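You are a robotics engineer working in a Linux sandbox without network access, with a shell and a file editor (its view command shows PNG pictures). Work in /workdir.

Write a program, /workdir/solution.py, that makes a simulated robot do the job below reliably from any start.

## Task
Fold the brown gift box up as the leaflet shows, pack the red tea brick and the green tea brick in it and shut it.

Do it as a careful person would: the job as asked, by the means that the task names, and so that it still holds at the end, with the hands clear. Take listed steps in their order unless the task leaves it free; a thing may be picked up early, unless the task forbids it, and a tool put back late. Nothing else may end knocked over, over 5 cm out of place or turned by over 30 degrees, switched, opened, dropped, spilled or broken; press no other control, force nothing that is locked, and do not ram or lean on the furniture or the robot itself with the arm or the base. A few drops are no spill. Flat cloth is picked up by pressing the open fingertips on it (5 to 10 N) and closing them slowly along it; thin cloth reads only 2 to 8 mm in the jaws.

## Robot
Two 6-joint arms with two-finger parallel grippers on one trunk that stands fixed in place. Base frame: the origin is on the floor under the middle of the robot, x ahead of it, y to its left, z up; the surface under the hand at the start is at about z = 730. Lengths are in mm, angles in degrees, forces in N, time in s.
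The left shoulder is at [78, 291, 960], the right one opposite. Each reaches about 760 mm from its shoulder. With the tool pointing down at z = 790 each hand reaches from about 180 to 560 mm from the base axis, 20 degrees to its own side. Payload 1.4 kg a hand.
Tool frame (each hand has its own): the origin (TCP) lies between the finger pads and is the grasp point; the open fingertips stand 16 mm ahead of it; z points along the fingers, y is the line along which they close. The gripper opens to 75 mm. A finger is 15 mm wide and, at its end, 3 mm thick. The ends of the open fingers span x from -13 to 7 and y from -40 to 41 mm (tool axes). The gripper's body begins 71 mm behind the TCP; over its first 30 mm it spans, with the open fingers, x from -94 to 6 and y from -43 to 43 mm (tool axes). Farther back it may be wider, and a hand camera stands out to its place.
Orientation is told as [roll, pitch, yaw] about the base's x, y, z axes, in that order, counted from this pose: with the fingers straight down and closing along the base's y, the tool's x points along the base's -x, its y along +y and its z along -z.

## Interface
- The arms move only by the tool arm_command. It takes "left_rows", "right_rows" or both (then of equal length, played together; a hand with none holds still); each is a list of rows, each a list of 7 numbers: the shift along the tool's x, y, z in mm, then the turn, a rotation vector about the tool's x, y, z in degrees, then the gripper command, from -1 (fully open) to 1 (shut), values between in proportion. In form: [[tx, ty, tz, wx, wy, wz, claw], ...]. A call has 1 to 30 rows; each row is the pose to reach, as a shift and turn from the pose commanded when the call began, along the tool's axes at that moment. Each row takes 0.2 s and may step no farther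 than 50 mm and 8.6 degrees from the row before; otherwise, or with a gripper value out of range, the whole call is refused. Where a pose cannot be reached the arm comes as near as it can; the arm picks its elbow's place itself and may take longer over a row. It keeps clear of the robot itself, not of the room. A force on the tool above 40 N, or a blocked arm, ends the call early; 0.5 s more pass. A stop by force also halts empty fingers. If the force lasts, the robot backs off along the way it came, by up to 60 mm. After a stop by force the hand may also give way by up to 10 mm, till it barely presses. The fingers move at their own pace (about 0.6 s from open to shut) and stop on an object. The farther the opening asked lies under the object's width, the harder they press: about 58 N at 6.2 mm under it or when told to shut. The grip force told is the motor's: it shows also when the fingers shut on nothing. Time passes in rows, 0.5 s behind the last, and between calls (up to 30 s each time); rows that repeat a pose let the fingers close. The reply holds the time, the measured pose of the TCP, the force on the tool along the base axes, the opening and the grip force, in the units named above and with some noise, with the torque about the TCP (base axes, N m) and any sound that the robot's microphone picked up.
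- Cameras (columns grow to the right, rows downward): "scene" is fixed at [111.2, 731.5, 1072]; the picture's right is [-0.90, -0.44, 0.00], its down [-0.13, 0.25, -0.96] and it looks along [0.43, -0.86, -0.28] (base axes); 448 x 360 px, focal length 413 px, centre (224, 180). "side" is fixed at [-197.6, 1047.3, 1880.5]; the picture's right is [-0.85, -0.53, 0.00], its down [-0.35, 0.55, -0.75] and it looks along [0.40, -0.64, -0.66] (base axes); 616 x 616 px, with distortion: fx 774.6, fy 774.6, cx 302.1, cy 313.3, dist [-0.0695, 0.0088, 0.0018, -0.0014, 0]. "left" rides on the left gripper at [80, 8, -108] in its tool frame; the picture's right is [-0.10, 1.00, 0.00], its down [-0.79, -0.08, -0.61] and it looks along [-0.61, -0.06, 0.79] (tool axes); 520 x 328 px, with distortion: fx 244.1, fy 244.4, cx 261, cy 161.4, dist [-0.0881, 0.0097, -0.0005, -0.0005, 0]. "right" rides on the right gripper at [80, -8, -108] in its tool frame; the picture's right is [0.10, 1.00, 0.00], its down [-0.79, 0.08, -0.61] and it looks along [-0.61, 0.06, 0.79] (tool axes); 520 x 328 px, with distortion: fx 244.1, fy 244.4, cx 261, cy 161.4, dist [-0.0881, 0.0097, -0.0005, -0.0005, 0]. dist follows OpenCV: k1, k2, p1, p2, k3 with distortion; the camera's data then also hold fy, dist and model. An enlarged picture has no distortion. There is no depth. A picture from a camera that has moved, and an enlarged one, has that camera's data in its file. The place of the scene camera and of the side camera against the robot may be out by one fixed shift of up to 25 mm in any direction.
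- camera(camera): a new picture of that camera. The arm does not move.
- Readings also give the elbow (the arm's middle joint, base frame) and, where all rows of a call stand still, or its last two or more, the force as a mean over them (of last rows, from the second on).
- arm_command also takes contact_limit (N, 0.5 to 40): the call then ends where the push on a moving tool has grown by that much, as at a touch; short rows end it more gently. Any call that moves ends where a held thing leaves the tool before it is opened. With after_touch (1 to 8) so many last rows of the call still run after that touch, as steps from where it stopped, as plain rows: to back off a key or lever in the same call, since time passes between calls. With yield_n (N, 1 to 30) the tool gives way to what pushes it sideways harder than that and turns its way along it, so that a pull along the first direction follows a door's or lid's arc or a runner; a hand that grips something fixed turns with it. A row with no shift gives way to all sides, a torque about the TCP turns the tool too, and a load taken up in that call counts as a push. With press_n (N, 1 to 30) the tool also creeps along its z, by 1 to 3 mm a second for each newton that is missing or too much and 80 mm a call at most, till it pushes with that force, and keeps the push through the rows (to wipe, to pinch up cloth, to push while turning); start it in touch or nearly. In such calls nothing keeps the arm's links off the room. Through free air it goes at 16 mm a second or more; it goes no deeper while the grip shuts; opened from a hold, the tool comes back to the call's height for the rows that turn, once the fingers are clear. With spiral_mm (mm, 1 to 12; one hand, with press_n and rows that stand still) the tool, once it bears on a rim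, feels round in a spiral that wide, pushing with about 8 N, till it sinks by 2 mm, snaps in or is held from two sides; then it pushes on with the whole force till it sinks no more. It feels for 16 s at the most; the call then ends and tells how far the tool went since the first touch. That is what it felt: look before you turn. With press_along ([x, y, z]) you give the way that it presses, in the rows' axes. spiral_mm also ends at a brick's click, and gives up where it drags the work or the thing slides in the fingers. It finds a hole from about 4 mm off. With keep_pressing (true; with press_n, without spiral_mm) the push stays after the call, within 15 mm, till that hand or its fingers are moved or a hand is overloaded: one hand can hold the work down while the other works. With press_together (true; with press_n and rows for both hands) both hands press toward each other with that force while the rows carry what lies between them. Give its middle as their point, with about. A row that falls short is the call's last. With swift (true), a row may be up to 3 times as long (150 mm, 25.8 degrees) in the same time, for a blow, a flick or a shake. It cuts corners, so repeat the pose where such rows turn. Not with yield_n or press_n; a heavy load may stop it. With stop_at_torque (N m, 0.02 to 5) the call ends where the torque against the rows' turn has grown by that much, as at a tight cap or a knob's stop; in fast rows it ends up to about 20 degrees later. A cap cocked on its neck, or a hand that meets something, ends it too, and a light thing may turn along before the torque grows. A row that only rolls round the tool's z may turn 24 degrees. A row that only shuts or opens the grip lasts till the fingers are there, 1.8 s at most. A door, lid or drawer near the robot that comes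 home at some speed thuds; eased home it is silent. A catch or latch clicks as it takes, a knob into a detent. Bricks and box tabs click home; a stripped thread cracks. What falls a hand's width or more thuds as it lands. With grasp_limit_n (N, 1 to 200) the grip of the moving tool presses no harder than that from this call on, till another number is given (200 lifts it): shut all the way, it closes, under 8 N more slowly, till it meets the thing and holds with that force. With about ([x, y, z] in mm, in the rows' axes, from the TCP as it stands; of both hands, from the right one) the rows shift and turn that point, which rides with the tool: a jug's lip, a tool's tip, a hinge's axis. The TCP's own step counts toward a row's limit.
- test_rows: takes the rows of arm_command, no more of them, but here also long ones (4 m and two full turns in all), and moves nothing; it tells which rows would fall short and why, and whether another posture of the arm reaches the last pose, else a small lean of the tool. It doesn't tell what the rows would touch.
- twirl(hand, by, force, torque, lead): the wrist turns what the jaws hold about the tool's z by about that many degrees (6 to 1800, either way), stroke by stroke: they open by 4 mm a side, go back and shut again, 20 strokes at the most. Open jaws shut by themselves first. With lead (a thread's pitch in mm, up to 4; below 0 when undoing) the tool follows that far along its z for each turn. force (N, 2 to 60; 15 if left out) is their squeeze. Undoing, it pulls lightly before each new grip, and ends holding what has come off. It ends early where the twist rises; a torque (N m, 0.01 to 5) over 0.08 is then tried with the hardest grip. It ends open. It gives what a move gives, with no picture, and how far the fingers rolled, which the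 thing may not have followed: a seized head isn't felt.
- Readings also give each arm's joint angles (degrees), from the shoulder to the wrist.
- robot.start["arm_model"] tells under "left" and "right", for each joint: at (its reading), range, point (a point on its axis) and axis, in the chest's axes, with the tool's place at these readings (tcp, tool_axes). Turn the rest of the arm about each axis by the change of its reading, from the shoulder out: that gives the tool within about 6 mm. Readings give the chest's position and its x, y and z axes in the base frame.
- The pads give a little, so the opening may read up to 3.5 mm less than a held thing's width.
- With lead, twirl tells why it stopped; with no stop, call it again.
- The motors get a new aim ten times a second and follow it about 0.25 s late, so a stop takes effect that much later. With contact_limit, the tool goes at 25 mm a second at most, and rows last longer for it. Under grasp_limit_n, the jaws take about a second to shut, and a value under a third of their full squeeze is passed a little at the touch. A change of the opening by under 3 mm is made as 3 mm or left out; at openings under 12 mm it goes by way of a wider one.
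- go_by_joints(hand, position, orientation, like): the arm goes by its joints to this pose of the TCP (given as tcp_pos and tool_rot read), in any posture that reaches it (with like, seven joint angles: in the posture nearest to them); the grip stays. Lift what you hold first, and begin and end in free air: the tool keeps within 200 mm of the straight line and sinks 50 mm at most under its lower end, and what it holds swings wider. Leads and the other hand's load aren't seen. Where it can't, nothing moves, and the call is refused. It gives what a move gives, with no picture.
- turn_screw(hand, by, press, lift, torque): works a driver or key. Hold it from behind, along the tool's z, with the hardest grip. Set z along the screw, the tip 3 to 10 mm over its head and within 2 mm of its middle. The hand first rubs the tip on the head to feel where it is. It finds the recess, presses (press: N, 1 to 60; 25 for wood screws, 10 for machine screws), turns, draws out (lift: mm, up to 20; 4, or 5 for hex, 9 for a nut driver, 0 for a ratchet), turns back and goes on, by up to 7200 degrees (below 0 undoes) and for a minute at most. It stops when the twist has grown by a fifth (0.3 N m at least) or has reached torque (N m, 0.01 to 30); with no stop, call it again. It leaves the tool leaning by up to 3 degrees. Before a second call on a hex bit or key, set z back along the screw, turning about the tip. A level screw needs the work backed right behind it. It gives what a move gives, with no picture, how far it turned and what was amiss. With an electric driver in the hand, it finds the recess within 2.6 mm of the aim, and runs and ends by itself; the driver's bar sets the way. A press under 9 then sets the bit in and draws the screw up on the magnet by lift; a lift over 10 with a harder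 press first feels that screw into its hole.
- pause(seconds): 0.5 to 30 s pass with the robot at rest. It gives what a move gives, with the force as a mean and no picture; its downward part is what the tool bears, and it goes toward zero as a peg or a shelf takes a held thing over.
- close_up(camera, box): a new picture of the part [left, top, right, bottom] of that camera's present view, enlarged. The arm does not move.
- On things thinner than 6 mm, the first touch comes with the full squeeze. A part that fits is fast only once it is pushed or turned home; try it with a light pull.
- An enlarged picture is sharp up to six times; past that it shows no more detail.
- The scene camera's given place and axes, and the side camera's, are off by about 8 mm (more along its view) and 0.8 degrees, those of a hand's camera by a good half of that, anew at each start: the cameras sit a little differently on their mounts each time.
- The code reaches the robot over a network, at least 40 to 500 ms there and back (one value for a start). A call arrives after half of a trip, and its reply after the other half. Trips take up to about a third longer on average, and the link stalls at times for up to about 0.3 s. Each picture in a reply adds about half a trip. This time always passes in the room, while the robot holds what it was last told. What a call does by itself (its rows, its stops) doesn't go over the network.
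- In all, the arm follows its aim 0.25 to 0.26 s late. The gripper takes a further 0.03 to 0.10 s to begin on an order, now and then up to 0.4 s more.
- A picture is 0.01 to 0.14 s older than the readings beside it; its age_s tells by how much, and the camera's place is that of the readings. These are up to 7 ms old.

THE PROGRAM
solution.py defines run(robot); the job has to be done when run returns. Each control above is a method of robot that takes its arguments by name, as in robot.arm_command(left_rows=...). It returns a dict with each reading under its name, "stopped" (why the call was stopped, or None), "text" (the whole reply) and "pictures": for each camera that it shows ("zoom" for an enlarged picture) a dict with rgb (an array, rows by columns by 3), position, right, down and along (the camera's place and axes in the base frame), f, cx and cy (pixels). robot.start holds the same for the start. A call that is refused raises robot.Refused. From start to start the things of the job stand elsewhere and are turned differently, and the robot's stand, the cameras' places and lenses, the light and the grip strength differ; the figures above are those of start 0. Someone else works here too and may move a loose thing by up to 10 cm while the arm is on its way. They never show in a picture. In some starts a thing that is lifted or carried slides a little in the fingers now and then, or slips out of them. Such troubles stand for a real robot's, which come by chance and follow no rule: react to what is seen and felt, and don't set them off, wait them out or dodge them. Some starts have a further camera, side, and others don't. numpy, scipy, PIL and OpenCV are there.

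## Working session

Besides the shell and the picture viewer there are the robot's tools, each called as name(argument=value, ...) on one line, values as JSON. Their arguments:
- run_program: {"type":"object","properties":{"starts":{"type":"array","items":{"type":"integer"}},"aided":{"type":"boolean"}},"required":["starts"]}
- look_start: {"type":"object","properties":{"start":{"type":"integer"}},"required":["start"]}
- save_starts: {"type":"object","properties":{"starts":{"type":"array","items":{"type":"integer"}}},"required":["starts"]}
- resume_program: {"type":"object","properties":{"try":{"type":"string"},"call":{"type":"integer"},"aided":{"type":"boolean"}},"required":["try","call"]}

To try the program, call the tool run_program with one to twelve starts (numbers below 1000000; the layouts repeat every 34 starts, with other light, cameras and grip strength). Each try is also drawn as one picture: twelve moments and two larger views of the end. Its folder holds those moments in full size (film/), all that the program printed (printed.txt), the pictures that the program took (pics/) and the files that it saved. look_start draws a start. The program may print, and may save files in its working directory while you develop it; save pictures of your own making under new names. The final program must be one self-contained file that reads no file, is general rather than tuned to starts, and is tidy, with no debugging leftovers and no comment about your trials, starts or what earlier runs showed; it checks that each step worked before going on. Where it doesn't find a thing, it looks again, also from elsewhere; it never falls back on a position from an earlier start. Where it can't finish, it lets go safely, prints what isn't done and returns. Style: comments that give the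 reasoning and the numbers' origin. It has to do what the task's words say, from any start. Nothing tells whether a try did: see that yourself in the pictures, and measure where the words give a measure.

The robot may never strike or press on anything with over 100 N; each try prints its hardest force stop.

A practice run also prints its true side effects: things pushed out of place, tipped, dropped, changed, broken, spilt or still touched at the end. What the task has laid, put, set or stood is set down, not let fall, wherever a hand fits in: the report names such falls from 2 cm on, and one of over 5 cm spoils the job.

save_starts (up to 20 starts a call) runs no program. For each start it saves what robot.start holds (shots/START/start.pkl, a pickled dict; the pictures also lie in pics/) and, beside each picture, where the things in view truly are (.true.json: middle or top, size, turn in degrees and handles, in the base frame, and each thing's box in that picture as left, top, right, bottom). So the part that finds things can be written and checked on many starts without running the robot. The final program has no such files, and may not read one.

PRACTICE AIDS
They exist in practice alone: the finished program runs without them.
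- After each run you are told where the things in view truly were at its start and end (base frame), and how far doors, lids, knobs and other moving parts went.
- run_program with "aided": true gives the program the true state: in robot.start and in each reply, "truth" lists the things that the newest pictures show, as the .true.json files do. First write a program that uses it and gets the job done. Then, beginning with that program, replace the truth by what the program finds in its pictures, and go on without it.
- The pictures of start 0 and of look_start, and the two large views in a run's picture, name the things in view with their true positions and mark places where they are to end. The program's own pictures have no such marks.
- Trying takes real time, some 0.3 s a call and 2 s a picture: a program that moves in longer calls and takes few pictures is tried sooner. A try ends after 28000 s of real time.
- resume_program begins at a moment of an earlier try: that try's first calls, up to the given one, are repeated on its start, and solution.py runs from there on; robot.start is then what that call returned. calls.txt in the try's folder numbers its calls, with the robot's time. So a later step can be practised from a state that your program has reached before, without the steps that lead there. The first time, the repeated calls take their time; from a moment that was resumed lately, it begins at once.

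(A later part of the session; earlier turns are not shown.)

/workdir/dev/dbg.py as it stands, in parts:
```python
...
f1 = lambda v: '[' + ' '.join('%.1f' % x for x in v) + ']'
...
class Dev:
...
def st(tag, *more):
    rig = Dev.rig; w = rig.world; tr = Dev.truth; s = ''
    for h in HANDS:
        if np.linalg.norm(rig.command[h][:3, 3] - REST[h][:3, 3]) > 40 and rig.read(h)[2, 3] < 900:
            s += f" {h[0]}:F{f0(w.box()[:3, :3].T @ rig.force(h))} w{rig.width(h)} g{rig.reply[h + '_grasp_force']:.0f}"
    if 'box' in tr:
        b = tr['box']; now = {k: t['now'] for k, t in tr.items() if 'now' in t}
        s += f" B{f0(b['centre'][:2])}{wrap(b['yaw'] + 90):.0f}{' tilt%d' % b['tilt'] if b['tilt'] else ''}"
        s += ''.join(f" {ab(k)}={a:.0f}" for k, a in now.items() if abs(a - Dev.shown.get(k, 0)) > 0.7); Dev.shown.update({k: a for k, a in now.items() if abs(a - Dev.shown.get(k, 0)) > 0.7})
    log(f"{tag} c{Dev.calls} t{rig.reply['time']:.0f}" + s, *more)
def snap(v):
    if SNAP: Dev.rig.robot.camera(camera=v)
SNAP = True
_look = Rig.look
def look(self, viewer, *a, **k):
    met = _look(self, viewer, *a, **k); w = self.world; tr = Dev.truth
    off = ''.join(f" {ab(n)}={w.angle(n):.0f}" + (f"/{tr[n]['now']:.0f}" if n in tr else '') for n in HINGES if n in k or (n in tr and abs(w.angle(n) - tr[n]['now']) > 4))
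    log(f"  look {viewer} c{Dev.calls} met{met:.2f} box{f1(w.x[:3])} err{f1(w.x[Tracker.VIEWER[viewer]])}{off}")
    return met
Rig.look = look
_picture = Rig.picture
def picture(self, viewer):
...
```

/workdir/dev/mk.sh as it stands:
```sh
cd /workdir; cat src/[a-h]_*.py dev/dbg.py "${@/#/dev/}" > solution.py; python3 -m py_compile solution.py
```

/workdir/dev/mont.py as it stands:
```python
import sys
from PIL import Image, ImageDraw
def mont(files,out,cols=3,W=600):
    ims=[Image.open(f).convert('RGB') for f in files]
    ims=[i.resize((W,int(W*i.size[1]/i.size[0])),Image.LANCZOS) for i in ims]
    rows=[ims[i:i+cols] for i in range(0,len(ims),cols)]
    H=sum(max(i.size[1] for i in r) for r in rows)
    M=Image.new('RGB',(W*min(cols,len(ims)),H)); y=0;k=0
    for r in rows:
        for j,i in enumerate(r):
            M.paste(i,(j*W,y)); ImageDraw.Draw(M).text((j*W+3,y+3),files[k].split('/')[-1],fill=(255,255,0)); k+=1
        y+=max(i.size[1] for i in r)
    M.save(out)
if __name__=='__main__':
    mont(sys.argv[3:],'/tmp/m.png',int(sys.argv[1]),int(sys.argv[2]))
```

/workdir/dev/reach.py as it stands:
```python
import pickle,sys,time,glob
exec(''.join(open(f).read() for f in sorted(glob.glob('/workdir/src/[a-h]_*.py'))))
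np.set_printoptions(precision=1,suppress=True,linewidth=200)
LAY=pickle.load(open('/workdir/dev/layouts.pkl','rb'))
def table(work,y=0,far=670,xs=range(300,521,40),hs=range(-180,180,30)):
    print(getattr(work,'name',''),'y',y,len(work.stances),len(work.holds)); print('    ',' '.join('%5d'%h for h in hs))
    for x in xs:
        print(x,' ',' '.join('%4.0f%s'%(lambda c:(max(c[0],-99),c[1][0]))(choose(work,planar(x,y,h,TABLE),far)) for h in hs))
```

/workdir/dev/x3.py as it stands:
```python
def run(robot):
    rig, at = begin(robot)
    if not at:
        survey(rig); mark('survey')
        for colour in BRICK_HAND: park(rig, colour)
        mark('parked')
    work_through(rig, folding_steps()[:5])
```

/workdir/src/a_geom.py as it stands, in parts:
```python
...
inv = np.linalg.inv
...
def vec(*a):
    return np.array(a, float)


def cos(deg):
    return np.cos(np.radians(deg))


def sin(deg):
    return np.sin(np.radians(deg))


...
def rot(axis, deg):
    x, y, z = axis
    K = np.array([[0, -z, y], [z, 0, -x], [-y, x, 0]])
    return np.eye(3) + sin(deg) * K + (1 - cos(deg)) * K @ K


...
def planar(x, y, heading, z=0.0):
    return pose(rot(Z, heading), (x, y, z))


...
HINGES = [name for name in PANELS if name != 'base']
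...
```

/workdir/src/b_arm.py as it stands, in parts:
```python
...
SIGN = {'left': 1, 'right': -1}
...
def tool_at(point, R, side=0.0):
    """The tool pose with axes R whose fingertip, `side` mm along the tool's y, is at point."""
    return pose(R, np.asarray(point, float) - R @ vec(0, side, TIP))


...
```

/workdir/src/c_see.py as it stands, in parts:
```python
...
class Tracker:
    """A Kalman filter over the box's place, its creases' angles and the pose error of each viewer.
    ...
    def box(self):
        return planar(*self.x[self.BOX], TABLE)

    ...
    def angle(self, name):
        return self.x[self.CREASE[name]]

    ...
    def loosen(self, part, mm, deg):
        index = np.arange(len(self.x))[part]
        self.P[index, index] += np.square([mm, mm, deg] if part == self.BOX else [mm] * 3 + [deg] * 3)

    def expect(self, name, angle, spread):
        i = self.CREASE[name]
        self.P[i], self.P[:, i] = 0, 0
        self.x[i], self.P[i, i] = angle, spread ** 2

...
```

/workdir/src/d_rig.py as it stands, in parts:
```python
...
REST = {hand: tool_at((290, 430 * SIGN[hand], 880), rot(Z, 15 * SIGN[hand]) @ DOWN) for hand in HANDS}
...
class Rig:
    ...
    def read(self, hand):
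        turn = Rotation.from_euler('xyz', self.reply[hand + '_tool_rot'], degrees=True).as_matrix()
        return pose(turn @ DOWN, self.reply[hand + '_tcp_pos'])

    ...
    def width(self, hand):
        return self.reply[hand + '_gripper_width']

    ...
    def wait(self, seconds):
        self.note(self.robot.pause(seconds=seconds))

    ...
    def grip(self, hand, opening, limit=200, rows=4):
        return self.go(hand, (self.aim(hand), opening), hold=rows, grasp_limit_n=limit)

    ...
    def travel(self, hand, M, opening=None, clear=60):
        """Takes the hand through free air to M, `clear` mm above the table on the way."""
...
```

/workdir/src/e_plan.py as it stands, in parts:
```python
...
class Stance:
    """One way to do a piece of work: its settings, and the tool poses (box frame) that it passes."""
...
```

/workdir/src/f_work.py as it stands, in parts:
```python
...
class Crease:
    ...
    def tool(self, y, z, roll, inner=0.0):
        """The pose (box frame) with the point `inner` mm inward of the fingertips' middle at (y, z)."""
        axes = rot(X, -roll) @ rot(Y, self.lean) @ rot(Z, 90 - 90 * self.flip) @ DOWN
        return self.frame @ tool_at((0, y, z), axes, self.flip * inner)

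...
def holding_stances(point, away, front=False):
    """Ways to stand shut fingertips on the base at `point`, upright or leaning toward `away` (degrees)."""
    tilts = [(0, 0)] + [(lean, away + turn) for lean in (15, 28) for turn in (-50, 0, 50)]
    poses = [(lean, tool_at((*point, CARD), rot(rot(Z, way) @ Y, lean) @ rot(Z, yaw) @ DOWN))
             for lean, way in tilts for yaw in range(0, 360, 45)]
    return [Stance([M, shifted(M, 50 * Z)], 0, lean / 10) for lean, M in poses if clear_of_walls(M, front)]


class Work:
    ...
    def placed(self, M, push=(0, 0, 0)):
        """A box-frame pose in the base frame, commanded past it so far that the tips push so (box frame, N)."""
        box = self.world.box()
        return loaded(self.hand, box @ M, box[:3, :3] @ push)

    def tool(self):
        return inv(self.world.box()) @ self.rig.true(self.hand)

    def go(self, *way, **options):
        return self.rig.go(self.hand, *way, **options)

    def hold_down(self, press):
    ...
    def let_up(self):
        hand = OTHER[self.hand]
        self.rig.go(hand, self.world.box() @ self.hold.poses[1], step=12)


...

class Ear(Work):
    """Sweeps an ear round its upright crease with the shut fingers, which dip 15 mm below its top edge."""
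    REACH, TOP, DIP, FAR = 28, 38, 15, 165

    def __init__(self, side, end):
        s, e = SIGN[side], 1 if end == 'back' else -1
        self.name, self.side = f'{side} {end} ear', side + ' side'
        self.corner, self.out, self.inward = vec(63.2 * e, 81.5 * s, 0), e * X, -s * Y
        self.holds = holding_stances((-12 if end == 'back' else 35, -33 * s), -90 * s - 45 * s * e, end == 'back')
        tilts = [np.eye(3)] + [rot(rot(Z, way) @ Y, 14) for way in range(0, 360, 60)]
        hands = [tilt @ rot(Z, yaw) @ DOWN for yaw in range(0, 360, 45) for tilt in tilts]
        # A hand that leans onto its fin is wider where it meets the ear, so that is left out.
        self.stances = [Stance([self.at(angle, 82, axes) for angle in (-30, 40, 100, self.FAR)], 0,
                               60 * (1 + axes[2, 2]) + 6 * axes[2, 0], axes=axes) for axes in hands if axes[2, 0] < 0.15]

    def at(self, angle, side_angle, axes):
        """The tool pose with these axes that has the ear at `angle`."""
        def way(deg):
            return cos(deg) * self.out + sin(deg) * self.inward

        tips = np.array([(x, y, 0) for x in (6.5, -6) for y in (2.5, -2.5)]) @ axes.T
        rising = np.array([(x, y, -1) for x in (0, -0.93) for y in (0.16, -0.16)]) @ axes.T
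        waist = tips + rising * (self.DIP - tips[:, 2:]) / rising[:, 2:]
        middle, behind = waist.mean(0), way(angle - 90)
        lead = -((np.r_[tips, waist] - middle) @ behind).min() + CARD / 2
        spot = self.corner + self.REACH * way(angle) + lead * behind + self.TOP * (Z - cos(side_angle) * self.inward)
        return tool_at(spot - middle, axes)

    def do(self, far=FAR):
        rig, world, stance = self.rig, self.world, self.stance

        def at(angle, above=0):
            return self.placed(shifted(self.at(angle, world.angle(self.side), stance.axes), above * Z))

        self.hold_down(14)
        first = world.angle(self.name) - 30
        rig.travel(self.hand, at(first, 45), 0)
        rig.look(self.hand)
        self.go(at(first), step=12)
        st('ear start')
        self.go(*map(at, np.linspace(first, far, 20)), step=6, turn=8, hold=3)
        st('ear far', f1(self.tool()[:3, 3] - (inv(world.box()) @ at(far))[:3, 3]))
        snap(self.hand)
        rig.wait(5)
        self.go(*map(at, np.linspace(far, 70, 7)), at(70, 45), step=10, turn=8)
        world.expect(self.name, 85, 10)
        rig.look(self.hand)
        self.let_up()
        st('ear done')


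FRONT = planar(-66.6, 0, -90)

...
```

run_program(starts=[5,0], aided=true)

```text
start 5: the program ran to its end; ended at 408 s after 198 calls; force stops 0; side effects: none; picture: runs/023_start5/film.png
truly, at the start (base frame, mm): brown gift box middle [352.0, -46.0, 731.0], turned -94.0 degrees; red tea brick middle [380.0, 186.0, 741.0], turned -176.0 degrees; brown gift box inside top [354.0, -46.0, 733.0], turned -94.0 degrees; green tea brick middle [411.0, -259.0, 741.0], turned -85.0 degrees; brown gift box right front ear middle [258.0, -141.0, 731.0], turned to -0.0 degrees (shut 90.0, open 0.0); brown gift box right side middle [345.0, -147.0, 731.0], turned to 0.0 degrees (shut 90.0, open 0.0); brown gift box front wall middle [266.0, -40.0, 731.0], turned to -0.0 degrees (shut 90.0, open 0.0); brown gift box wall top middle [243.0, -39.0, 731.0], turned to -0.0 degrees (shut 90.0, open 0.0); brown gift box right back ear middle [430.0, -153.0, 731.0], turned to 0.0 degrees (shut 90.0, open 0.0); brown gift box inner wall middle [221.0, -37.0, 731.0], turned to 0.0 degrees (shut 90.0, open 0.0); brown gift box back wall middle [438.0, -52.0, 731.0], turned to -0.0 degrees (shut 90.0, open 0.0); brown gift box right lid wing middle [515.0, -149.0, 731.0], turned to 0.0 degrees (shut 90.0, open 0.0); brown gift box left front ear middle [272.0, 61.0, 731.0], turned to -0.0 degrees (shut 90.0, open 0.0); brown gift box left side middle [359.0, 55.0, 731.0], turned to 0.0 degrees (shut 90.0, open 0.0); brown gift box lid middle [519.0, -58.0, 731.0], turned to 0.0 degrees (shut 90.0, open 0.0); brown gift box left back ear middle [444.0, 48.0, 731.0], turned to 0.0 degrees (shut 90.0, open 0.0)
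truly, at the end (base frame, mm): brown gift box middle [413.0, -44.0, 731.0], turned -150.0 degrees; red tea brick middle [398.0, 428.0, 741.0], turned -70.0 degrees; brown gift box inside top [414.0, -46.0, 733.0], turned -150.0 degrees; green tea brick middle [395.0, -432.0, 741.0], turned -111.0 degrees; brown gift box back wall middle [456.0, -119.0, 732.0], turned to 0.2 degrees (shut 90.0, open 0.0); brown gift box right back ear middle [382.0, -161.0, 750.0], turned to -0.9 degrees (shut 90.0, open 0.0); brown gift box right side middle [339.0, -87.0, 751.0], turned to 79.8 degrees (shut 90.0, open 0.0); brown gift box front wall middle [370.0, 31.0, 732.0], turned to 0.9 degrees (shut 90.0, open 0.0); brown gift box inner wall middle [350.0, 65.0, 748.0], turned to 8.2 degrees (shut 90.0, open 0.0); brown gift box wall top middle [359.0, 50.0, 734.0], turned to 30.7 degrees (shut 90.0, open 0.0); brown gift box left front ear middle [440.0, 70.0, 754.0], turned to 25.6 degrees (shut 90.0, open 0.0); brown gift box right front ear middle [296.0, -11.0, 751.0], turned to 0.9 degrees (shut 90.0, open 0.0); brown gift box left side middle [491.0, 1.0, 749.0], turned to 65.3 degrees (shut 90.0, open 0.0); brown gift box left back ear middle [533.0, -73.0, 749.0], turned to -0.6 degrees (shut 90.0, open 0.0); brown gift box lid middle [496.0, -189.0, 732.0], turned to -0.3 degrees (shut 90.0, open 0.0); brown gift box right lid wing middle [418.0, -237.0, 732.0], turned to 0.2 degrees (shut 90.0, open 0.0)
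truly, parts that move: brown gift box right front ear turns from 90 (shut) to 0 (open) degrees: -0 at the start, -3 to 3.6 on the way, 0.9 at the end; brown gift box right side turns from 90 (shut) to 0 (open) degrees: 0 at the start, 0 to 135.7 on the way, 79.8 at the end; brown gift box front wall turns from 90 (shut) to 0 (open) degrees: -0 at the start, -1.2 to 3 on the way, 0.9 at the end; brown gift box wall top turns from 90 (shut) to 0 (open) degrees: -0 at the start, -0 to 38.2 on the way, 30.7 at the end; brown gift box right back ear turns from 90 (shut) to 0 (open) degrees: 0 at the start, -2.9 to 0.1 on the way, -0.9 at the end; brown gift box inner wall turns from 90 (shut) to 0 (open) degrees: 0 at the start, 0 to 25.7 on the way, 8.2 at the end; brown gift box back wall turns from 90 (shut) to 0 (open) degrees: -0 at the start, -0.7 to 1.5 on the way, 0.2 at the end; brown gift box right lid wing turns from 90 (shut) to 0 (open) degrees: 0 at the start, 0 to 0.2 on the way, 0.2 at the end

start 0: the program ran to its end; ended at 473 s after 196 calls; force stops 0; side effects: none; picture: runs/023_start0/film.png
truly, at the start (base frame, mm): brown gift box middle [387.0, 59.0, 731.0], turned -91.0 degrees; red tea brick middle [427.0, 240.0, 741.0], turned -72.0 degrees; brown gift box inside top [389.0, 59.0, 733.0], turned -91.0 degrees; green tea brick middle [433.0, -203.0, 741.0], turned 52.0 degrees; brown gift box right front ear middle [298.0, -41.0, 731.0], turned to -0.0 degrees (shut 90.0, open 0.0); brown gift box right side middle [385.0, -43.0, 731.0], turned to 0.0 degrees (shut 90.0, open 0.0); brown gift box front wall middle [301.0, 60.0, 731.0], turned to -0.0 degrees (shut 90.0, open 0.0); brown gift box wall top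 middle [278.0, 61.0, 731.0], turned to -0.0 degrees (shut 90.0, open 0.0); brown gift box right back ear middle [471.0, -44.0, 731.0], turned to 0.0 degrees (shut 90.0, open 0.0); brown gift box inner wall middle [255.0, 61.0, 731.0], turned to 0.0 degrees (shut 90.0, open 0.0); brown gift box left front ear middle [301.0, 161.0, 731.0], turned to -0.0 degrees (shut 90.0, open 0.0); brown gift box back wall middle [473.0, 57.0, 731.0], turned to -0.0 degrees (shut 90.0, open 0.0); brown gift box left side middle [389.0, 160.0, 731.0], turned to 0.0 degrees (shut 90.0, open 0.0); brown gift box right lid wing middle [555.0, -36.0, 731.0], turned to 0.0 degrees (shut 90.0, open 0.0); brown gift box lid middle [554.0, 55.0, 731.0], turned to 0.0 degrees (shut 90.0, open 0.0); brown gift box left back ear middle [474.0, 158.0, 731.0], turned to 0.0 degrees (shut 90.0, open 0.0)
truly, at the end (base frame, mm): brown gift box middle [436.0, 118.0, 731.0], turned -150.0 degrees; red tea brick middle [401.0, 429.0, 741.0], turned -70.0 degrees; brown gift box inside top [437.0, 116.0, 733.0], turned -150.0 degrees; green tea brick middle [400.0, -426.0, 741.0], turned 69.0 degrees; brown gift box right back ear middle [400.0, -1.0, 749.0], turned to -0.9 degrees (shut 90.0, open 0.0); brown gift box right side middle [358.0, 73.0, 749.0], turned to 64.3 degrees (shut 90.0, open 0.0); brown gift box back wall middle [479.0, 43.0, 731.0], turned to 0.0 degrees (shut 90.0, open 0.0); brown gift box front wall middle [393.0, 193.0, 732.0], turned to 1.0 degrees (shut 90.0, open 0.0); brown gift box inner wall middle [372.0, 228.0, 744.0], turned to 37.8 degrees (shut 90.0, open 0.0); brown gift box wall top middle [382.0, 212.0, 732.0], turned to -0.0 degrees (shut 90.0, open 0.0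); brown gift box left front ear middle [467.0, 236.0, 750.0], turned to 0.4 degrees (shut 90.0, open 0.0); brown gift box right front ear middle [317.0, 150.0, 751.0], turned to 8.5 degrees (shut 90.0, open 0.0); brown gift box left side middle [510.0, 160.0, 751.0], turned to 77.4 degrees (shut 90.0, open 0.0); brown gift box left back ear middle [553.0, 86.0, 750.0], turned to -0.5 degrees (shut 90.0, open 0.0); brown gift box lid middle [519.0, -27.0, 732.0], turned to 0.0 degrees (shut 90.0, open 0.0); brown gift box right lid wing middle [441.0, -75.0, 732.0], turned to 0.1 degrees (shut 90.0, open 0.0)
truly, parts that move: brown gift box right front ear turns from 90 (shut) to 0 (open) degrees: -0 at the start, -3.6 to 18.6 on the way, 8.5 at the end; brown gift box right side turns from 90 (shut) to 0 (open) degrees: 0 at the start, 0 to 136 on the way, 64.3 at the end; brown gift box front wall turns from 90 (shut) to 0 (open) degrees: -0 at the start, -0.8 to 3 on the way, 1 at the end; brown gift box wall top turns from 90 (shut) to 0 (open) degrees: -0 at the start, -0 to 14.8 on the way, -0 at the end; brown gift box right back ear turns from 90 (shut) to 0 (open) degrees: 0 at the start, -3.5 to 0.2 on the way, -0.9 at the end; brown gift box inner wall turns from 90 (shut) to 0 (open) degrees: 0 at the start, 0 to 69.8 on the way, 37.8 at the end; brown gift box left front ear turns from 90 (shut) to 0 (open) degrees: -0 at the start, -4 to 8.5 on the way, 0.4 at the end; brown gift box back wall turns from 90 (shut) to 0 (open) degrees: -0 at the start, -0.5 to 3.4 on the way, 0 at the end
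```

```bash
cd /workdir; cut -c1-170 runs/023_start5/log.txt
```

```text
cal left 0.37 [-1.6 0.4 5.5]
cal right 0.48 [-1.1 1.9 -2.0]
survey 0.8546840906024861
  brick red [('[384 197]', 95, np.float64(1.6))]
  brick green [('[414 -256]', 6, np.float64(0.7))]
found c7 t4 B[352 -46]-4 196.7049857955481 625.9464028341982
== mark survey call 7
  brick red [('[381 195]', 94, np.float64(1.3))]
brick gripped c11 t15 l:F[-1 1 0] w47.6 g34 B[352 -46]-4
parked c13 t21 l:F[0 0 1] w47.6 g34 B[352 -46]-4
  brick green [('[414 -260]', 5, np.float64(0.8))]
brick gripped c19 t30 l:F[0 0 -1] w74.5 g0 r:F[0 0 3] w47.6 g34 B[352 -46]-4
parked c21 t35 l:F[0 0 -1] w74.5 g0 r:F[0 -0 4] w47.6 g33 B[352 -46]-4
== mark parked call 23
WORK right side right 12
  look right c27 met0.87 box[353.8 -41.7 356.0] err[1.7 -1.5 0.5 -2.3 -0.3 -0.7]
land [1.5 -0.1 -0.0] [8.0 3.7] [-0 -3 16]
rolled c33 t61 r:F[1 -1 25] w45.6 g9 B[352 -47]-4 RS=34 [9.1 0.6]
pinch top c34 t65 r:F[-1 1 12] w0.0 g0 B[352 -46]-4 RS=18 [-0.9 1.5]
pinched c36 t68 r:F[1 1 -0] w57.5 g0 B[352 -46]-4 False
  look right c38 met0.81 box[354.6 -41.5 356.0] err[0.7 -1.5 -1.4 -2.0 1.1 -0.2] RS=9/18
table c40 t73 r:F[-2 -13 22] w21.4 g0 B[352 -46]-4 [-51.6 2.7]
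under c44 t79 r:F[-1 -4 6] w21.4 g0 B[352 -46]-4 [-37.8 4.9] [-37.6 4.4] [1.6 -0.8 -1.9]
bit c45 t81 r:F[-1 -3 7] w3.7 g51 B[352 -34]-3 RS=38
swung c46 t86 r:F[-1 -1 1] w2.0 g43 B[356 -37]-4 tilt3 RS=100 LFE=1 LS=2
bitten c49 t92 r:F[0 0 -1] w29.9 g0 B[352 -44]-5 RS=52
  look right c51 met0.82 box[351.9 -40.9 355.5] err[1.2 -1.8 1.5 -2.8 -0.5 -0.2]
land [0.6 2.0 -0.0] [47.2 4.5] [-1 -4 16]
over c58 t108 r:F[1 3 17] w29.6 g3 B[352 -45]-5 RFE=-2 RS=136 RBE=-2 w30 [39.9 3.5]
  look right c62 met0.79 box[352.0 -39.7 355.6] err[1.1 -1.7 0.9 -3.0 -0.6 -0.2]
squeezed c62 t119 r:F[0 -1 -0] w60.5 g0 B[352 -45]-5 RFE=-1 RS=80 RBE=-1
== mark right side call 62
WORK left side left 7
  look left c65 met0.87 box[352.7 -38.5 355.6] err[-3.9 8.7 -0.0 -2.3 0.6 1.3]
land [1.1 0.5 -0.0] [7.4 3.7] [-2 3 14]
rolled c70 t141 l:F[1 -1 28] w45.2 g8 B[352 -45]-5 LS=36 [8.3 4.4]
pinch top c71 t145 l:F[1 -2 22] w35.0 g10 B[352 -45]-5 LS=48 [1.6 7.5]
pinched c73 t149 l:F[2 -2 -1] w57.5 g0 B[352 -44]-5 LS=20 True
  look left c75 met0.76 box[352.5 -38.5 355.7] err[-3.8 8.9 1.7 -2.4 -0.1 1.2]
table c77 t154 l:F[-3 7 12] w22.1 g0 B[352 -44]-5 LS=19 [-51.1 1.1]
under c80 t159 l:F[-0 1 1] w22.4 g0 B[352 -44]-5 [-32.1 3.3] [-31.6 3.7] [0.8 0.8 -1.1]
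bit c81 t161 l:F[-1 2 8] w2.4 g51 B[348 -55]-7 LS=46
swung c82 t167 l:F[0 -2 12] w2.0 g51 B[354 -60]-6 LS=103
bitten c85 t172 l:F[1 -0 -1] w29.9 g0 B[356 -52]-5 LS=54
  look left c87 met0.86 box[355.2 -42.8 355.7] err[-5.1 10.5 0.2 -1.9 0.7 1.3]
land [2.2 -0.8 -0.0] [47.2 5.0] [-2 3 14]
over c94 t189 l:F[1 -4 19] w29.9 g3 B[356 -51]-5 LFE=-4 LS=136 LBE=-4 w30 [41.5 7.6]
  look left c98 met0.85 box[355.6 -44.2 355.5] err[-4.9 10.6 -0.5 -1.9 0.8 1.3]
squeezed c98 t200 l:F[-1 -0 -1] w60.5 g0 B[356 -51]-5 LFE=-1 LS=80 LBE=-1
== mark left side call 98
WORK left front ear left 14
  look right c101 met0.87 box[358.0 -46.4 355.4] err[1.2 0.1 0.1 -2.8 -0.1 -0.4]
hold c103 t211 r:F[1 -1 13] w0.0 g37 B[356 -51]-5
  look left c105 met0.90 box[357.9 -46.4 355.4] err[-2.2 7.5 -0.5 -1.9 0.9 1.4]
ear start c106 t218 l:F[-1 -0 1] w0.0 g32 r:F[1 -2 15] w0.0 g37 B[356 -51]-5
ear far c107 t225 l:F[-8 4 4] w0.0 g32 r:F[2 -2 13] w0.0 g37 B[365 -47]-10 LFE=49 LS=93 [-26.5 14.4 0.0]
  look left c111 met0.22 box[357.9 -46.5 355.5] err[-2.3 6.9 1.1 -1.7 1.4 1.6] LFE=85/25
ear done c112 t235 l:F[1 0 -2] w0.0 g32 r:F[0 -1 -1] w0.0 g37 B[364 -48]-10 LFE=25 LS=80
== mark left front ear call 112
WORK right front ear right 13
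  look left c116 met0.91 box[358.3 -46.7 355.8] err[-12.5 6.6 0.6 -1.9 0.7 6.1] LFE=85/25
hold c118 t252 l:F[-1 1 11] w0.0 g39 B[364 -48]-10
  look right c120 met0.86 box[358.3 -45.8 354.6] err[1.5 -9.9 -3.4 -2.7 -1.9 2.2] LFE=85/25
ear start c121 t258 l:F[-1 1 12] w0.0 g40 r:F[1 -0 1] w0.0 g40 B[364 -48]-10
ear far c122 t265 l:F[1 1 11] w0.0 g39 r:F[-5 -2 3] w0.0 g40 B[371 -48]-8 RFE=4 RS=114 IW=1 [-17.4 -10.7 -1.7]
  look right c126 met0.83 box[359.0 -45.6 353.1] err[-7.1 -8.2 -1.7 -2.5 -1.6 0.0] LFE=85/25 RFE=85/1
ear done c127 t276 l:F[1 -1 -1] w0.0 g39 r:F[1 0 -1] w0.0 g39 B[371 -48]-8 RFE=1 RS=80
== mark right front ear call 127
WORK inner wall right 15
  look right c131 met0.89 box[358.9 -45.6 353.4] err[-5.2 -7.5 0.6 -2.5 -2.1 0.8] LFE=85/25 RFE=85/1
land [0.9 -0.4 -0.0] [7.4 3.9] [-3 0 14]
rolled c136 t302 r:F[0 2 24] w41.1 g10 B[370 -48]-8 WT=17 IW=15 [8.1 4.1]
pinch top c137 t306 r:F[-1 -3 23] w33.7 g8 B[371 -47]-7 WT=25 IW=26 LS=78 [3.3 6.9]
pinched c139 t309 r:F[1 0 -1] w55.8 g0 B[368 -51]-7 FW=-1 WT=7 IW=8 LS=71 True
== mark inner wall call 139
move right 21 [407 -40] -60
  route right -2
  look right c141 met0.58 box[359.3 -46.7 353.4] err[-6.5 -1.2 -3.4 -2.0 -1.0 0.3] WT=0/7 IW=20/8 LS=79/71 LFE=86/25 RFE=85/1
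handle c143 t319 r:F[-0 -0 1] w2.0 g51 B[371 -48]-7 RS=87 FW=-0
slid c144 t324 r:F[-1 -2 3] w2.0 g52 B[413 -44]-60 RS=88
  look right c147 met0.56 box[401.7 -35.7 -59.3] err[-7.4 -1.8 -6.6 -2.1 -1.4 0.2] WT=0/7 IW=20/8 LS=79/71 LFE=86/25 RFE=85/1
moved c147 t327 r:F[-0 1 -1] w30.3 g0 B[413 -44]-60 RS=80
== mark moved call 147
WORK front wall left 12
  look right c150 met0.74 box[402.0 -36.6 -59.3] err[-8.6 -0.4 -2.4 -2.6 -1.2 -0.0] WT=0/7 IW=18/8 LS=79/71 LFE=86/25 RFE=85/1
hold c154 t340 r:F[1 0 17] w0.0 g39 B[413 -44]-60
  look left c156 met0.60 box[403.9 -37.3 -58.7] err[-12.7 6.4 4.6 -1.5 -0.6 1.4] WT=0/7 IW=18/8 LS=79/71 LFE=86/25 RFE=85/1
table c158 t347 l:F[-12 6 21] w35.7 g0 r:F[1 0 17] w0.0 g39 B[413 -44]-60 [-97.5 2.5]
ploughed c159 t349 l:F[-3 -0 1] w36.0 g0 r:F[1 -0 18] w0.0 g39 B[413 -44]-60 WT=9
raised c160 t351 l:F[-1 -0 -4] w36.0 g0 r:F[1 0 18] w0.0 g39 B[413 -44]-60 FW=3 WT=21 IW=17
raised c162 t353 l:F[-4 1 -6] w36.4 g2 r:F[2 1 21] w0.0 g39 B[413 -44]-60 tilt1 WT=38 IW=23 BW=2
raised c164 t356 l:F[-2 -1 1] w35.7 g0 r:F[2 1 18] w0.0 g40 B[413 -44]-60 FW=1 WT=31 IW=8 BW=1 LS=65
raised c166 t357 l:F[-1 -0 -0] w35.7 g0 r:F[1 1 18] w0.0 g39 B[413 -44]-60
  look left c170 met0.23 box[404.3 -37.0 -58.2] err[-16.3 4.5 3.4 -1.5 -0.6 1.7] FW=50/1 WT=10/31 IW=25/8 LS=78/65 LFE=86/26 RFE=85/1
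front up c171 t367 l:F[1 0 -0] w35.7 g0 r:F[1 -0 -1] w0.0 g40 B[413 -44]-60
== mark front wall call 171
WORK tabs left 14
  look right c175 met0.61 box[404.4 -37.7 -58.3] err[-6.7 3.3 -2.3 -3.4 -0.4 1.6] FW=50/1 WT=15/31 IW=31/8 LS=78/65 LFE=86/26 RFE=85/1
hold c179 t383 r:F[4 1 20] w0.0 g39 B[413 -44]-60
  look left c181 met0.42 box[404.5 -37.7 -58.3] err[-16.5 3.1 1.2 -1.5 -0.9 2.2] FW=51/1 WT=15/31 IW=30/8 LS=78/65 LFE=86/26 RFE=85/1
pushed c182 t389 l:F[-1 -1 0] w41.8 g0 r:F[3 -0 21] w0.0 g39 B[413 -44]-60
turn40 c183 t392 l:F[-2 -1 -0] w41.8 g0 r:F[4 1 20] w0.0 g40 B[413 -44]-60 [20.7 69.6] [-16.7 51.0]
turn75 c185 t394 l:F[-1 -1 0] w41.8 g0 r:F[3 0 20] w0.0 g39 B[413 -44]-60 [20.4 47.8] [-17.9 31.1]
turn110 c187 t396 l:F[-2 -1 1] w37.4 g0 r:F[3 -0 20] w0.0 g40 B[413 -44]-60 [23.8 32.0] [-11.3 18.9]
turn145 c189 t399 l:F[-2 -0 1] w22.4 g0 r:F[3 0 20] w0.0 g39 B[413 -44]-60 [18.5 20.7] [-3.7 17.8]
turn180 c191 t400 l:F[1 1 0] w8.8 g0 r:F[3 1 20] w0.0 g39 B[413 -44]-60 [8.4 14.6] [-0.4 14.6]
squeezed c193 t402 l:F[1 0 -0] w0.0 g40 r:F[3 0 20] w0.0 g39 B[413 -44]-60
  look left c197 met0.41 box[404.9 -38.3 -58.5] err[-21.5 10.8 2.2 -1.3 -0.5 2.4] FW=90/1 WT=90/31 IW=90/8 LS=78/65 LFE=86/26 RFE=85/1
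rolled c198 t408 l:F[-0 0 -2] w29.9 g0 r:F[-0 -0 -1] w0.0 g40 B[413 -44]-60
== mark tabs call 198
```

```bash
cd /workdir; ls runs/023_start5/pics | tr '\n' ' '; cd runs/023_start5/pics; python3 /workdir/dev/mont.py 3 520 $(ls *.png | grep -v ^000 | sed -n '13,24p'); grep -A7 'WORK.*ear' ../../023_start0/log.txt | cut -c1-150
```

```text
000_left.json 000_left.png 000_right.json 000_right.png 000_scene.json 000_scene.png 000_side.json 000_side.png 003_zoom.json 003_zoom.png 004_zoom.json 004_zoom.png 005_scene.json 005_scene.png 006_left.json 006_left.png 007_right.json 007_right.png 010_left.json 010_left.png 020_right.json 020_right.png 032_right.json 032_right.png 047_right.json 047_right.png 064_right.json 064_right.png 078_right.json 078_right.png 082_left.json 082_left.png 095_left.json 095_left.png 109_left.json 109_left.png 123_left.json 123_left.png 126_right.json 126_right.png 131_left.json 131_left.png 135_left.json 135_left.png 138_left.json 138_left.png 144_left.json 144_left.png 149_right.json 149_right.png 152_right.json 152_right.png 156_right.json 156_right.png 162_right.json 162_right.png 173_right.json 173_right.png 180_right.json 180_right.png 183_right.json 183_right.png 190_left.json 190_left.png 195_left.json 195_left.png 197_left.json 197_left.png 199_left.json 199_left.png 201_left.json 201_left.png 205_left.json 205_left.png 210_right.json 210_right.png 217_left.json 217_left.png 220_left.json 220_left.png 222_left.json 222_left.png 224_left.json 224_left.png 226_left.json 226_left.png 228_left.json 228_left.png 230_left.json 230_left.png 233_left.json 233_left.png WORK left front ear left 14
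  look right c108 met0.90 box[422.4 117.6 -59.0] err[2.4 -11.1 -0.8 -0.3 0.6 0.6]
hold c110 t261 r:F[2 -4 14] w0.0 g40 B[417 125]-59
  look left c112 met0.83 box[422.2 117.2 -58.3] err[0.1 -4.5 4.3 1.1 0.9 3.4]
ear start c113 t267 l:F[-1 -0 1] w0.0 g40 r:F[1 -3 15] w0.0 g40 B[417 125]-59
ear far c115 t275 l:F[-6 1 0] w0.0 g40 r:F[3 -3 15] w0.0 g40 B[420 124]-60 FW=-1 IW=1 LFE=8 LS=106 [-15.4 5.6 4.3]
  look left c119 met0.61 box[422.1 117.0 -58.1] err[2.2 -4.1 1.5 1.0 0.6 3.1] LFE=85/0
ear done c120 t288 l:F[1 0 -1] w0.0 g40 r:F[1 1 -1] w0.0 g40 B[415 125]-58 FW=0 LFE=0 LS=80
--
WORK right front ear right 11
  look left c124 met0.90 box[422.3 117.1 -58.4] err[7.9 -4.3 1.8 0.9 1.9 1.9] LFE=84/0
hold c126 t305 l:F[-2 1 16] w0.0 g43 B[415 125]-58
  route right -18
  look right c128 met0.71 box[422.0 117.3 -58.3] err[7.4 -11.5 -2.8 -1.7 0.1 -0.7] LFE=84/0
ear start c129 t314 l:F[-3 0 15] w0.0 g43 r:F[0 0 1] w0.0 g40 B[415 125]-58
ear far c130 t321 l:F[1 2 10] w0.0 g43 r:F[-2 2 -1] w0.0 g40 B[434 115]-56 RFE=9 RS=89 [-0.6 -7.2 -4.1]
  look right c134 met0.04 box[422.0 117.1 -58.5] err[6.7 -9.9 -1.4 -1.8 0.2 -0.9] LFE=84/0 RFE=85/8
```

View /tmp/m.png

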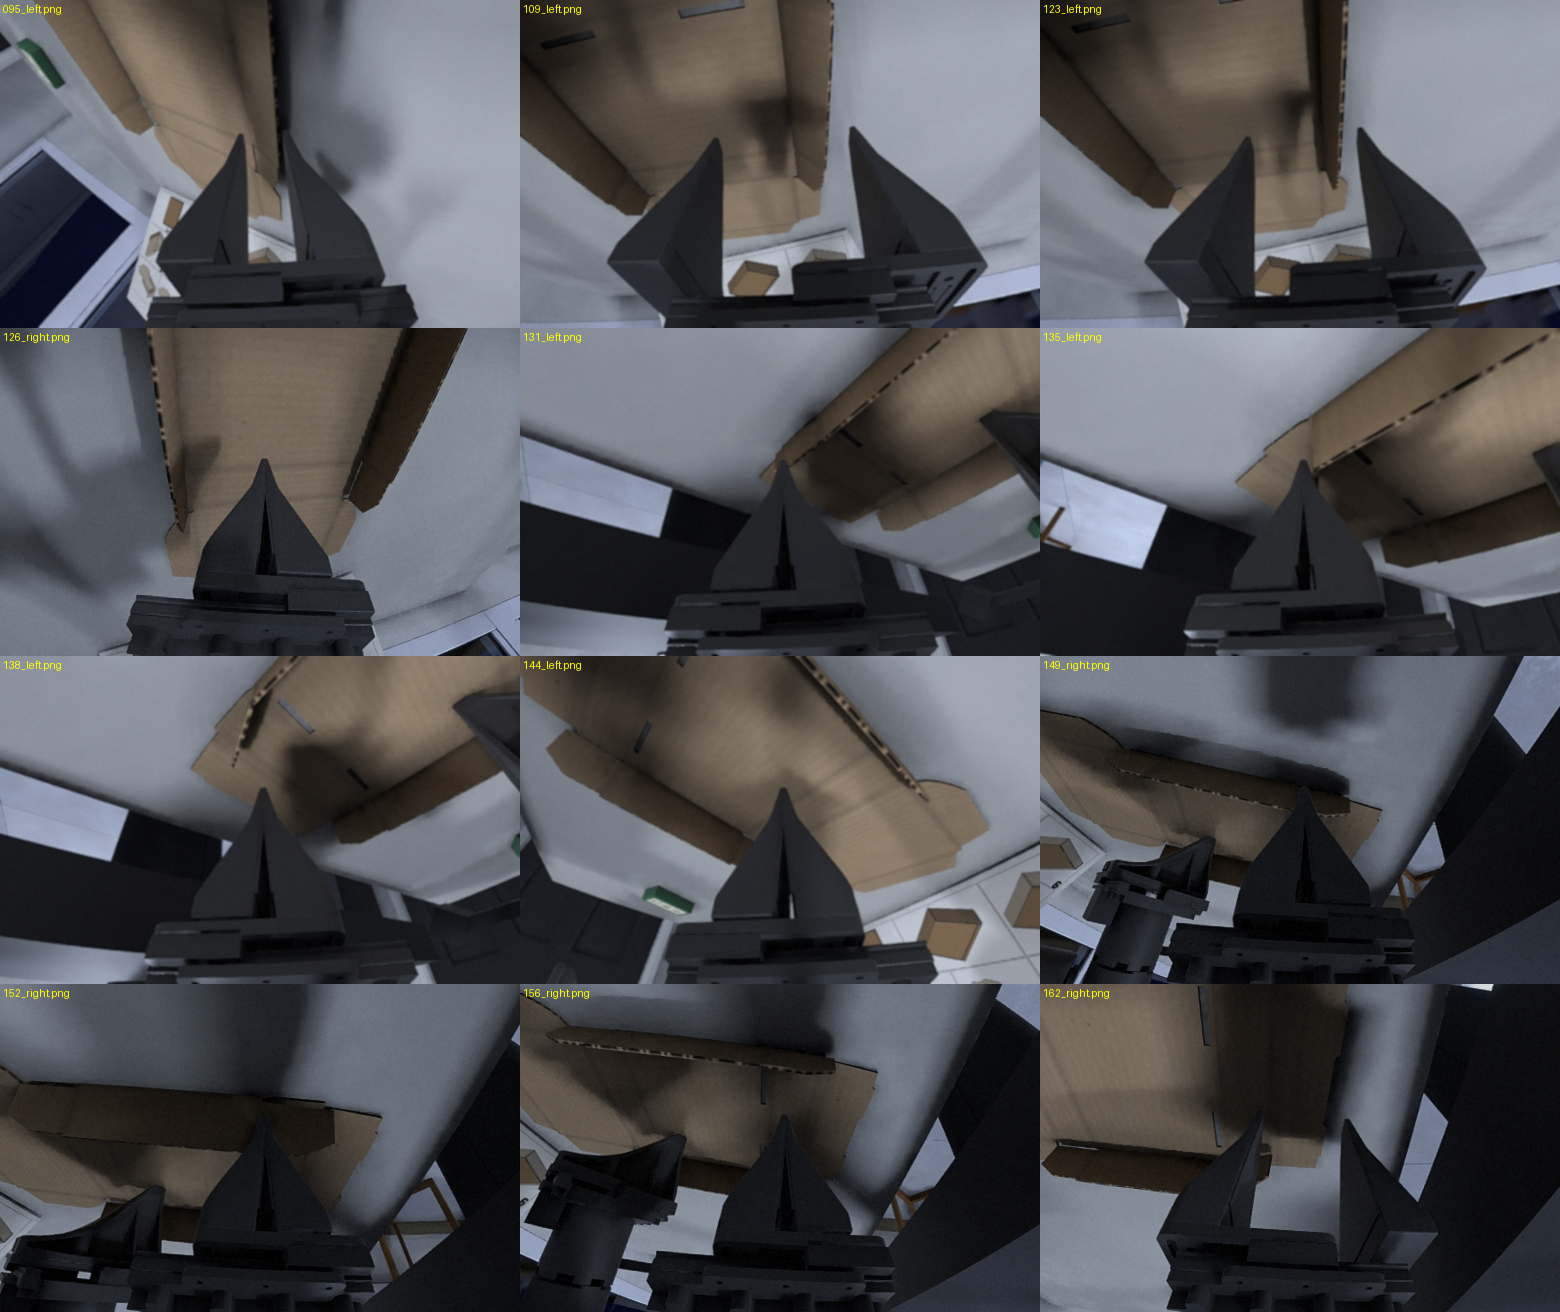

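```bash
cd /workdir
python3 - <<'E'
s=open('src/f_work.py').read()
a=s.index('class Ear(Work):'); b=s.index('FRONT = planar(')
s=s[:a]+'''class Ear(Work):
    """Grips an ear by its faces and twists it round its crease. A push would only bend the side inward."""
    FAR = 152

    def __init__(self, side, end):
        s, e = SIGN[side], 1 if end == 'back' else -1
        self.name, self.side = f'{side} {end} ear', side + ' side'
        self.corner, self.out, self.inward = vec(63.2 * e, 81.5 * s, 0), e * X, -s * Y
        self.holds = holding_stances((-12 if end == 'back' else 35, -33 * s), -90 * s - 45 * s * e, end == 'back')
        self.stances = [Stance([self.at(angle, fin, lean, z) for angle, z in (
            (0, 60), (0, 16), (50, 16), (100, 16), (self.FAR, 16), (90, 60))], 20, abs(lean) / 4 + (fin < 0), grasp=(fin, lean))
            for fin in (1, -1) for lean in (0, -10, 10)]

    def at(self, angle, fin, lean, z=16):
        """The tool pose on the ear at `angle`; fin is 1 if the fingers' fin points away from the crease."""
        way = cos(angle) * self.out + sin(angle) * self.inward
        axes = np.c_[-fin * way, np.cross(Z, fin * way), -Z] @ rot(Y, lean)
        return tool_at(self.corner + (30 if fin > 0 else 36) * way + z * Z, axes)

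    def do(self):
        rig, world = self.rig, self.world

        def at(angle, z=16):
            return self.placed(self.at(angle, *self.stance.grasp, z))

        self.hold_down(26)
        first = world.angle(self.name)
        rig.travel(self.hand, at(first, 60), 40)
        rig.look(self.hand)
        self.go(at(first), step=12)
        rig.grip(self.hand, 0, 50)
        st('ear start')
        self.go(*map(at, np.linspace(first, self.FAR, 22)), turn=8, hold=3)
        st('ear far', f1(self.tool()[:3, 3] - (inv(world.box()) @ at(self.FAR))[:3, 3]))
        snap(self.hand)
        rig.wait(5)
        self.go(*map(at, np.linspace(self.FAR, 88, 9)), turn=8.2, hold=0)
        self.go((at(88), 24), hold=2, grasp_limit_n=200)
        self.go(at(88, 60), step=15)
        world.expect(self.name, 86, 6)
        world.loosen(Tracker.BOX, 3, 1.5)
        self.let_up()
        st('ear done')


'''+s[b:]
open('src/f_work.py','w').write(s)
s=open('dev/dbg.py').read()
s=s.replace("    met = _look(self, viewer, *a, **k); w = self.world; tr = Dev.truth\n","""    w = self.world; tr = Dev.truth
    if CHEAT:
        for n in HINGES:
            if n in tr and abs(w.angle(n) - tr[n]['now']) > 3: w.expect(n, tr[n]['now'], 2)
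    met = _look(self, viewer, *a, **k)
""").replace("SNAP = True","SNAP = True; CHEAT = True")
s=s.replace("if np.linalg.norm(rig.command[h][:3, 3] - REST[h][:3, 3]) > 40 and rig.read(h)[2, 3] < 900:","if rig.read(h)[2, 3] < 830 and abs(rig.read(h)[1, 3]) < 410 or rig.width(h) < 70:")
open('dev/dbg.py','w').write(s)
E
cat > /tmp/r.py <<'E'
exec(open('/workdir/dev/reach.py').read())
for w in (Ear('left','front'),Ear('left','back')): table(w,xs=(320,380,440,500))
E
python3 /tmp/r.py; bash dev/mk.sh x3.py; grep mark runs/023_start0/log.txt; sed -n '/WORK left side/,/WORK left front/p' runs/023_start0/log.txt | grep -v look | cut -c1-130
```

```text
left front ear y 0 6 35
      -180  -150  -120   -90   -60   -30     0    30    60    90   120   150
320      3r   -1l    5l    7l  -28r  -27r  -99l  -99r  -99l  -25l    5r    2r
380      5r  -99l   -1l    5l   -3l  -27r  -30r   -4l  -13l  -16r    7r    7r
440    -99r  -99l  -99l    1l    1l  -99r  -30r  -13l  -21l   -4r    7r    7r
500    -99r  -99r  -99l  -99l   -0l  -99r  -99r  -99l  -99l   -3r    7r    2r
left back ear y 0 6 22
      -180  -150  -120   -90   -60   -30     0    30    60    90   120   150
320    -99r  -27l  -28l   -9r   -7r  -10r   -6l   -7l   -6l  -27r  -99r  -99l
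380    -28l  -25l  -10r   -9r  -10r  -99r   -7l   -7l   -3l  -20l  -16r  -11r
440    -33l  -99l  -10r   -9r  -99r  -99r  -99l   -3l   -2l  -16l  -20r  -18r
500    -99l  -99l  -13r  -99r  -99r  -99l  -99l   -2l   -2l  -20l  -26r  -99r
== mark survey call 7
== mark parked call 23
== mark left side call 61
== mark moved call 69
== mark right side call 105
== mark left front ear call 120
== mark right front ear call 135
== mark inner wall call 147
== mark front wall call 170
== mark tabs call 196
WORK left side left 15
land [-0.1 -0.6 -0.0] [8.3 3.1] [0 2 10]
rolled c32 t69 l:F[2 -0 25] w44.7 g8 B[387 59]-1 LS=33 [9.5 2.0]
pinch top c33 t73 l:F[2 -2 20] w34.6 g10 B[387 58]-1 LS=46 [0.5 2.8]
pinched c35 t78 l:F[2 -1 -1] w57.1 g0 B[387 58]-1 LS=20 True
table c39 t84 l:F[-1 4 11] w21.9 g0 B[387 58]-1 [-50.3 2.9]
under c43 t92 l:F[-1 1 1] w22.1 g0 B[387 58]-1 [-31.1 5.1] [-29.3 5.8] [1.5 0.8 -1.3]
bit c44 t94 l:F[1 2 6] w3.0 g56 B[387 45]0 LS=40
swung c45 t100 l:F[2 -3 15] w1.9 g50 B[383 48]-1 tilt1 RFE=1 FW=1 LS=101
bitten c48 t106 l:F[1 -1 -1] w30.0 g0 B[382 57]0 LS=54
land [0.6 -2.1 -0.0] [47.0 4.3] [2 2 14]
over c57 t125 l:F[2 -3 18] w29.4 g2 B[382 57]0 FW=0 LFE=-4 LS=136 LBE=-4 w30 [41.6 5.1]
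squeezed c61 t136 l:F[-0 1 -0] w60.4 g0 B[382 57]0 LFE=-1 LS=80 LBE=-1
== mark left side call 61
move left 21 [424 120] -60
handle c65 t145 l:F[-1 1 1] w2.1 g55 B[382 55]0 LS=87
slid c66 t151 l:F[-1 0 1] w2.1 g55 B[422 120]-60 tilt1
moved c69 t154 l:F[-0 1 -0] w30.1 g0 B[422 120]-60 LS=81
== mark moved call 69
WORK right side left 11
land [1.0 -1.1 -0.0] [8.1 4.6] [-3 2 14]
rolled c78 t181 l:F[1 0 24] w43.9 g9 B[421 120]-60 RS=33 [9.0 0.9]
pinch top c79 t186 l:F[1 -2 16] w34.9 g15 B[422 121]-60 RS=47 [1.9 -0.4]
pinched c81 t190 l:F[3 1 -1] w57.4 g0 B[422 121]-60 RS=21 True
table c85 t196 l:F[-2 -4 13] w21.3 g0 B[422 121]-60 [-50.5 4.0]
under c89 t204 l:F[-0 -1 1] w21.4 g0 B[424 122]-60 [-32.6 6.2] [-31.1 6.8] [0.3 -1.1 -2.1]
bit c90 t206 l:F[-1 -2 7] w2.2 g55 B[432 129]-59 RS=46
swung c91 t212 l:F[-2 -1 1] w1.9 g53 B[425 124]-58 tilt2 RS=103 BW=2
bitten c94 t218 l:F[0 0 -1] w30.0 g0 B[418 124]-59 RS=55 BW=-0
land [0.8 -1.3 -0.0] [47.2 4.4] [-3 1 11]
over c101 t234 l:F[2 2 14] w29.8 g2 B[417 124]-59 RFE=-3 RS=136 RBE=-3 w30 [40.3 1.5]
squeezed c105 t246 l:F[-0 -0 -1] w61.2 g0 B[417 125]-59 RFE=-1 RS=80 RBE=-1
== mark right side call 105
WORK left front ear left 14
```

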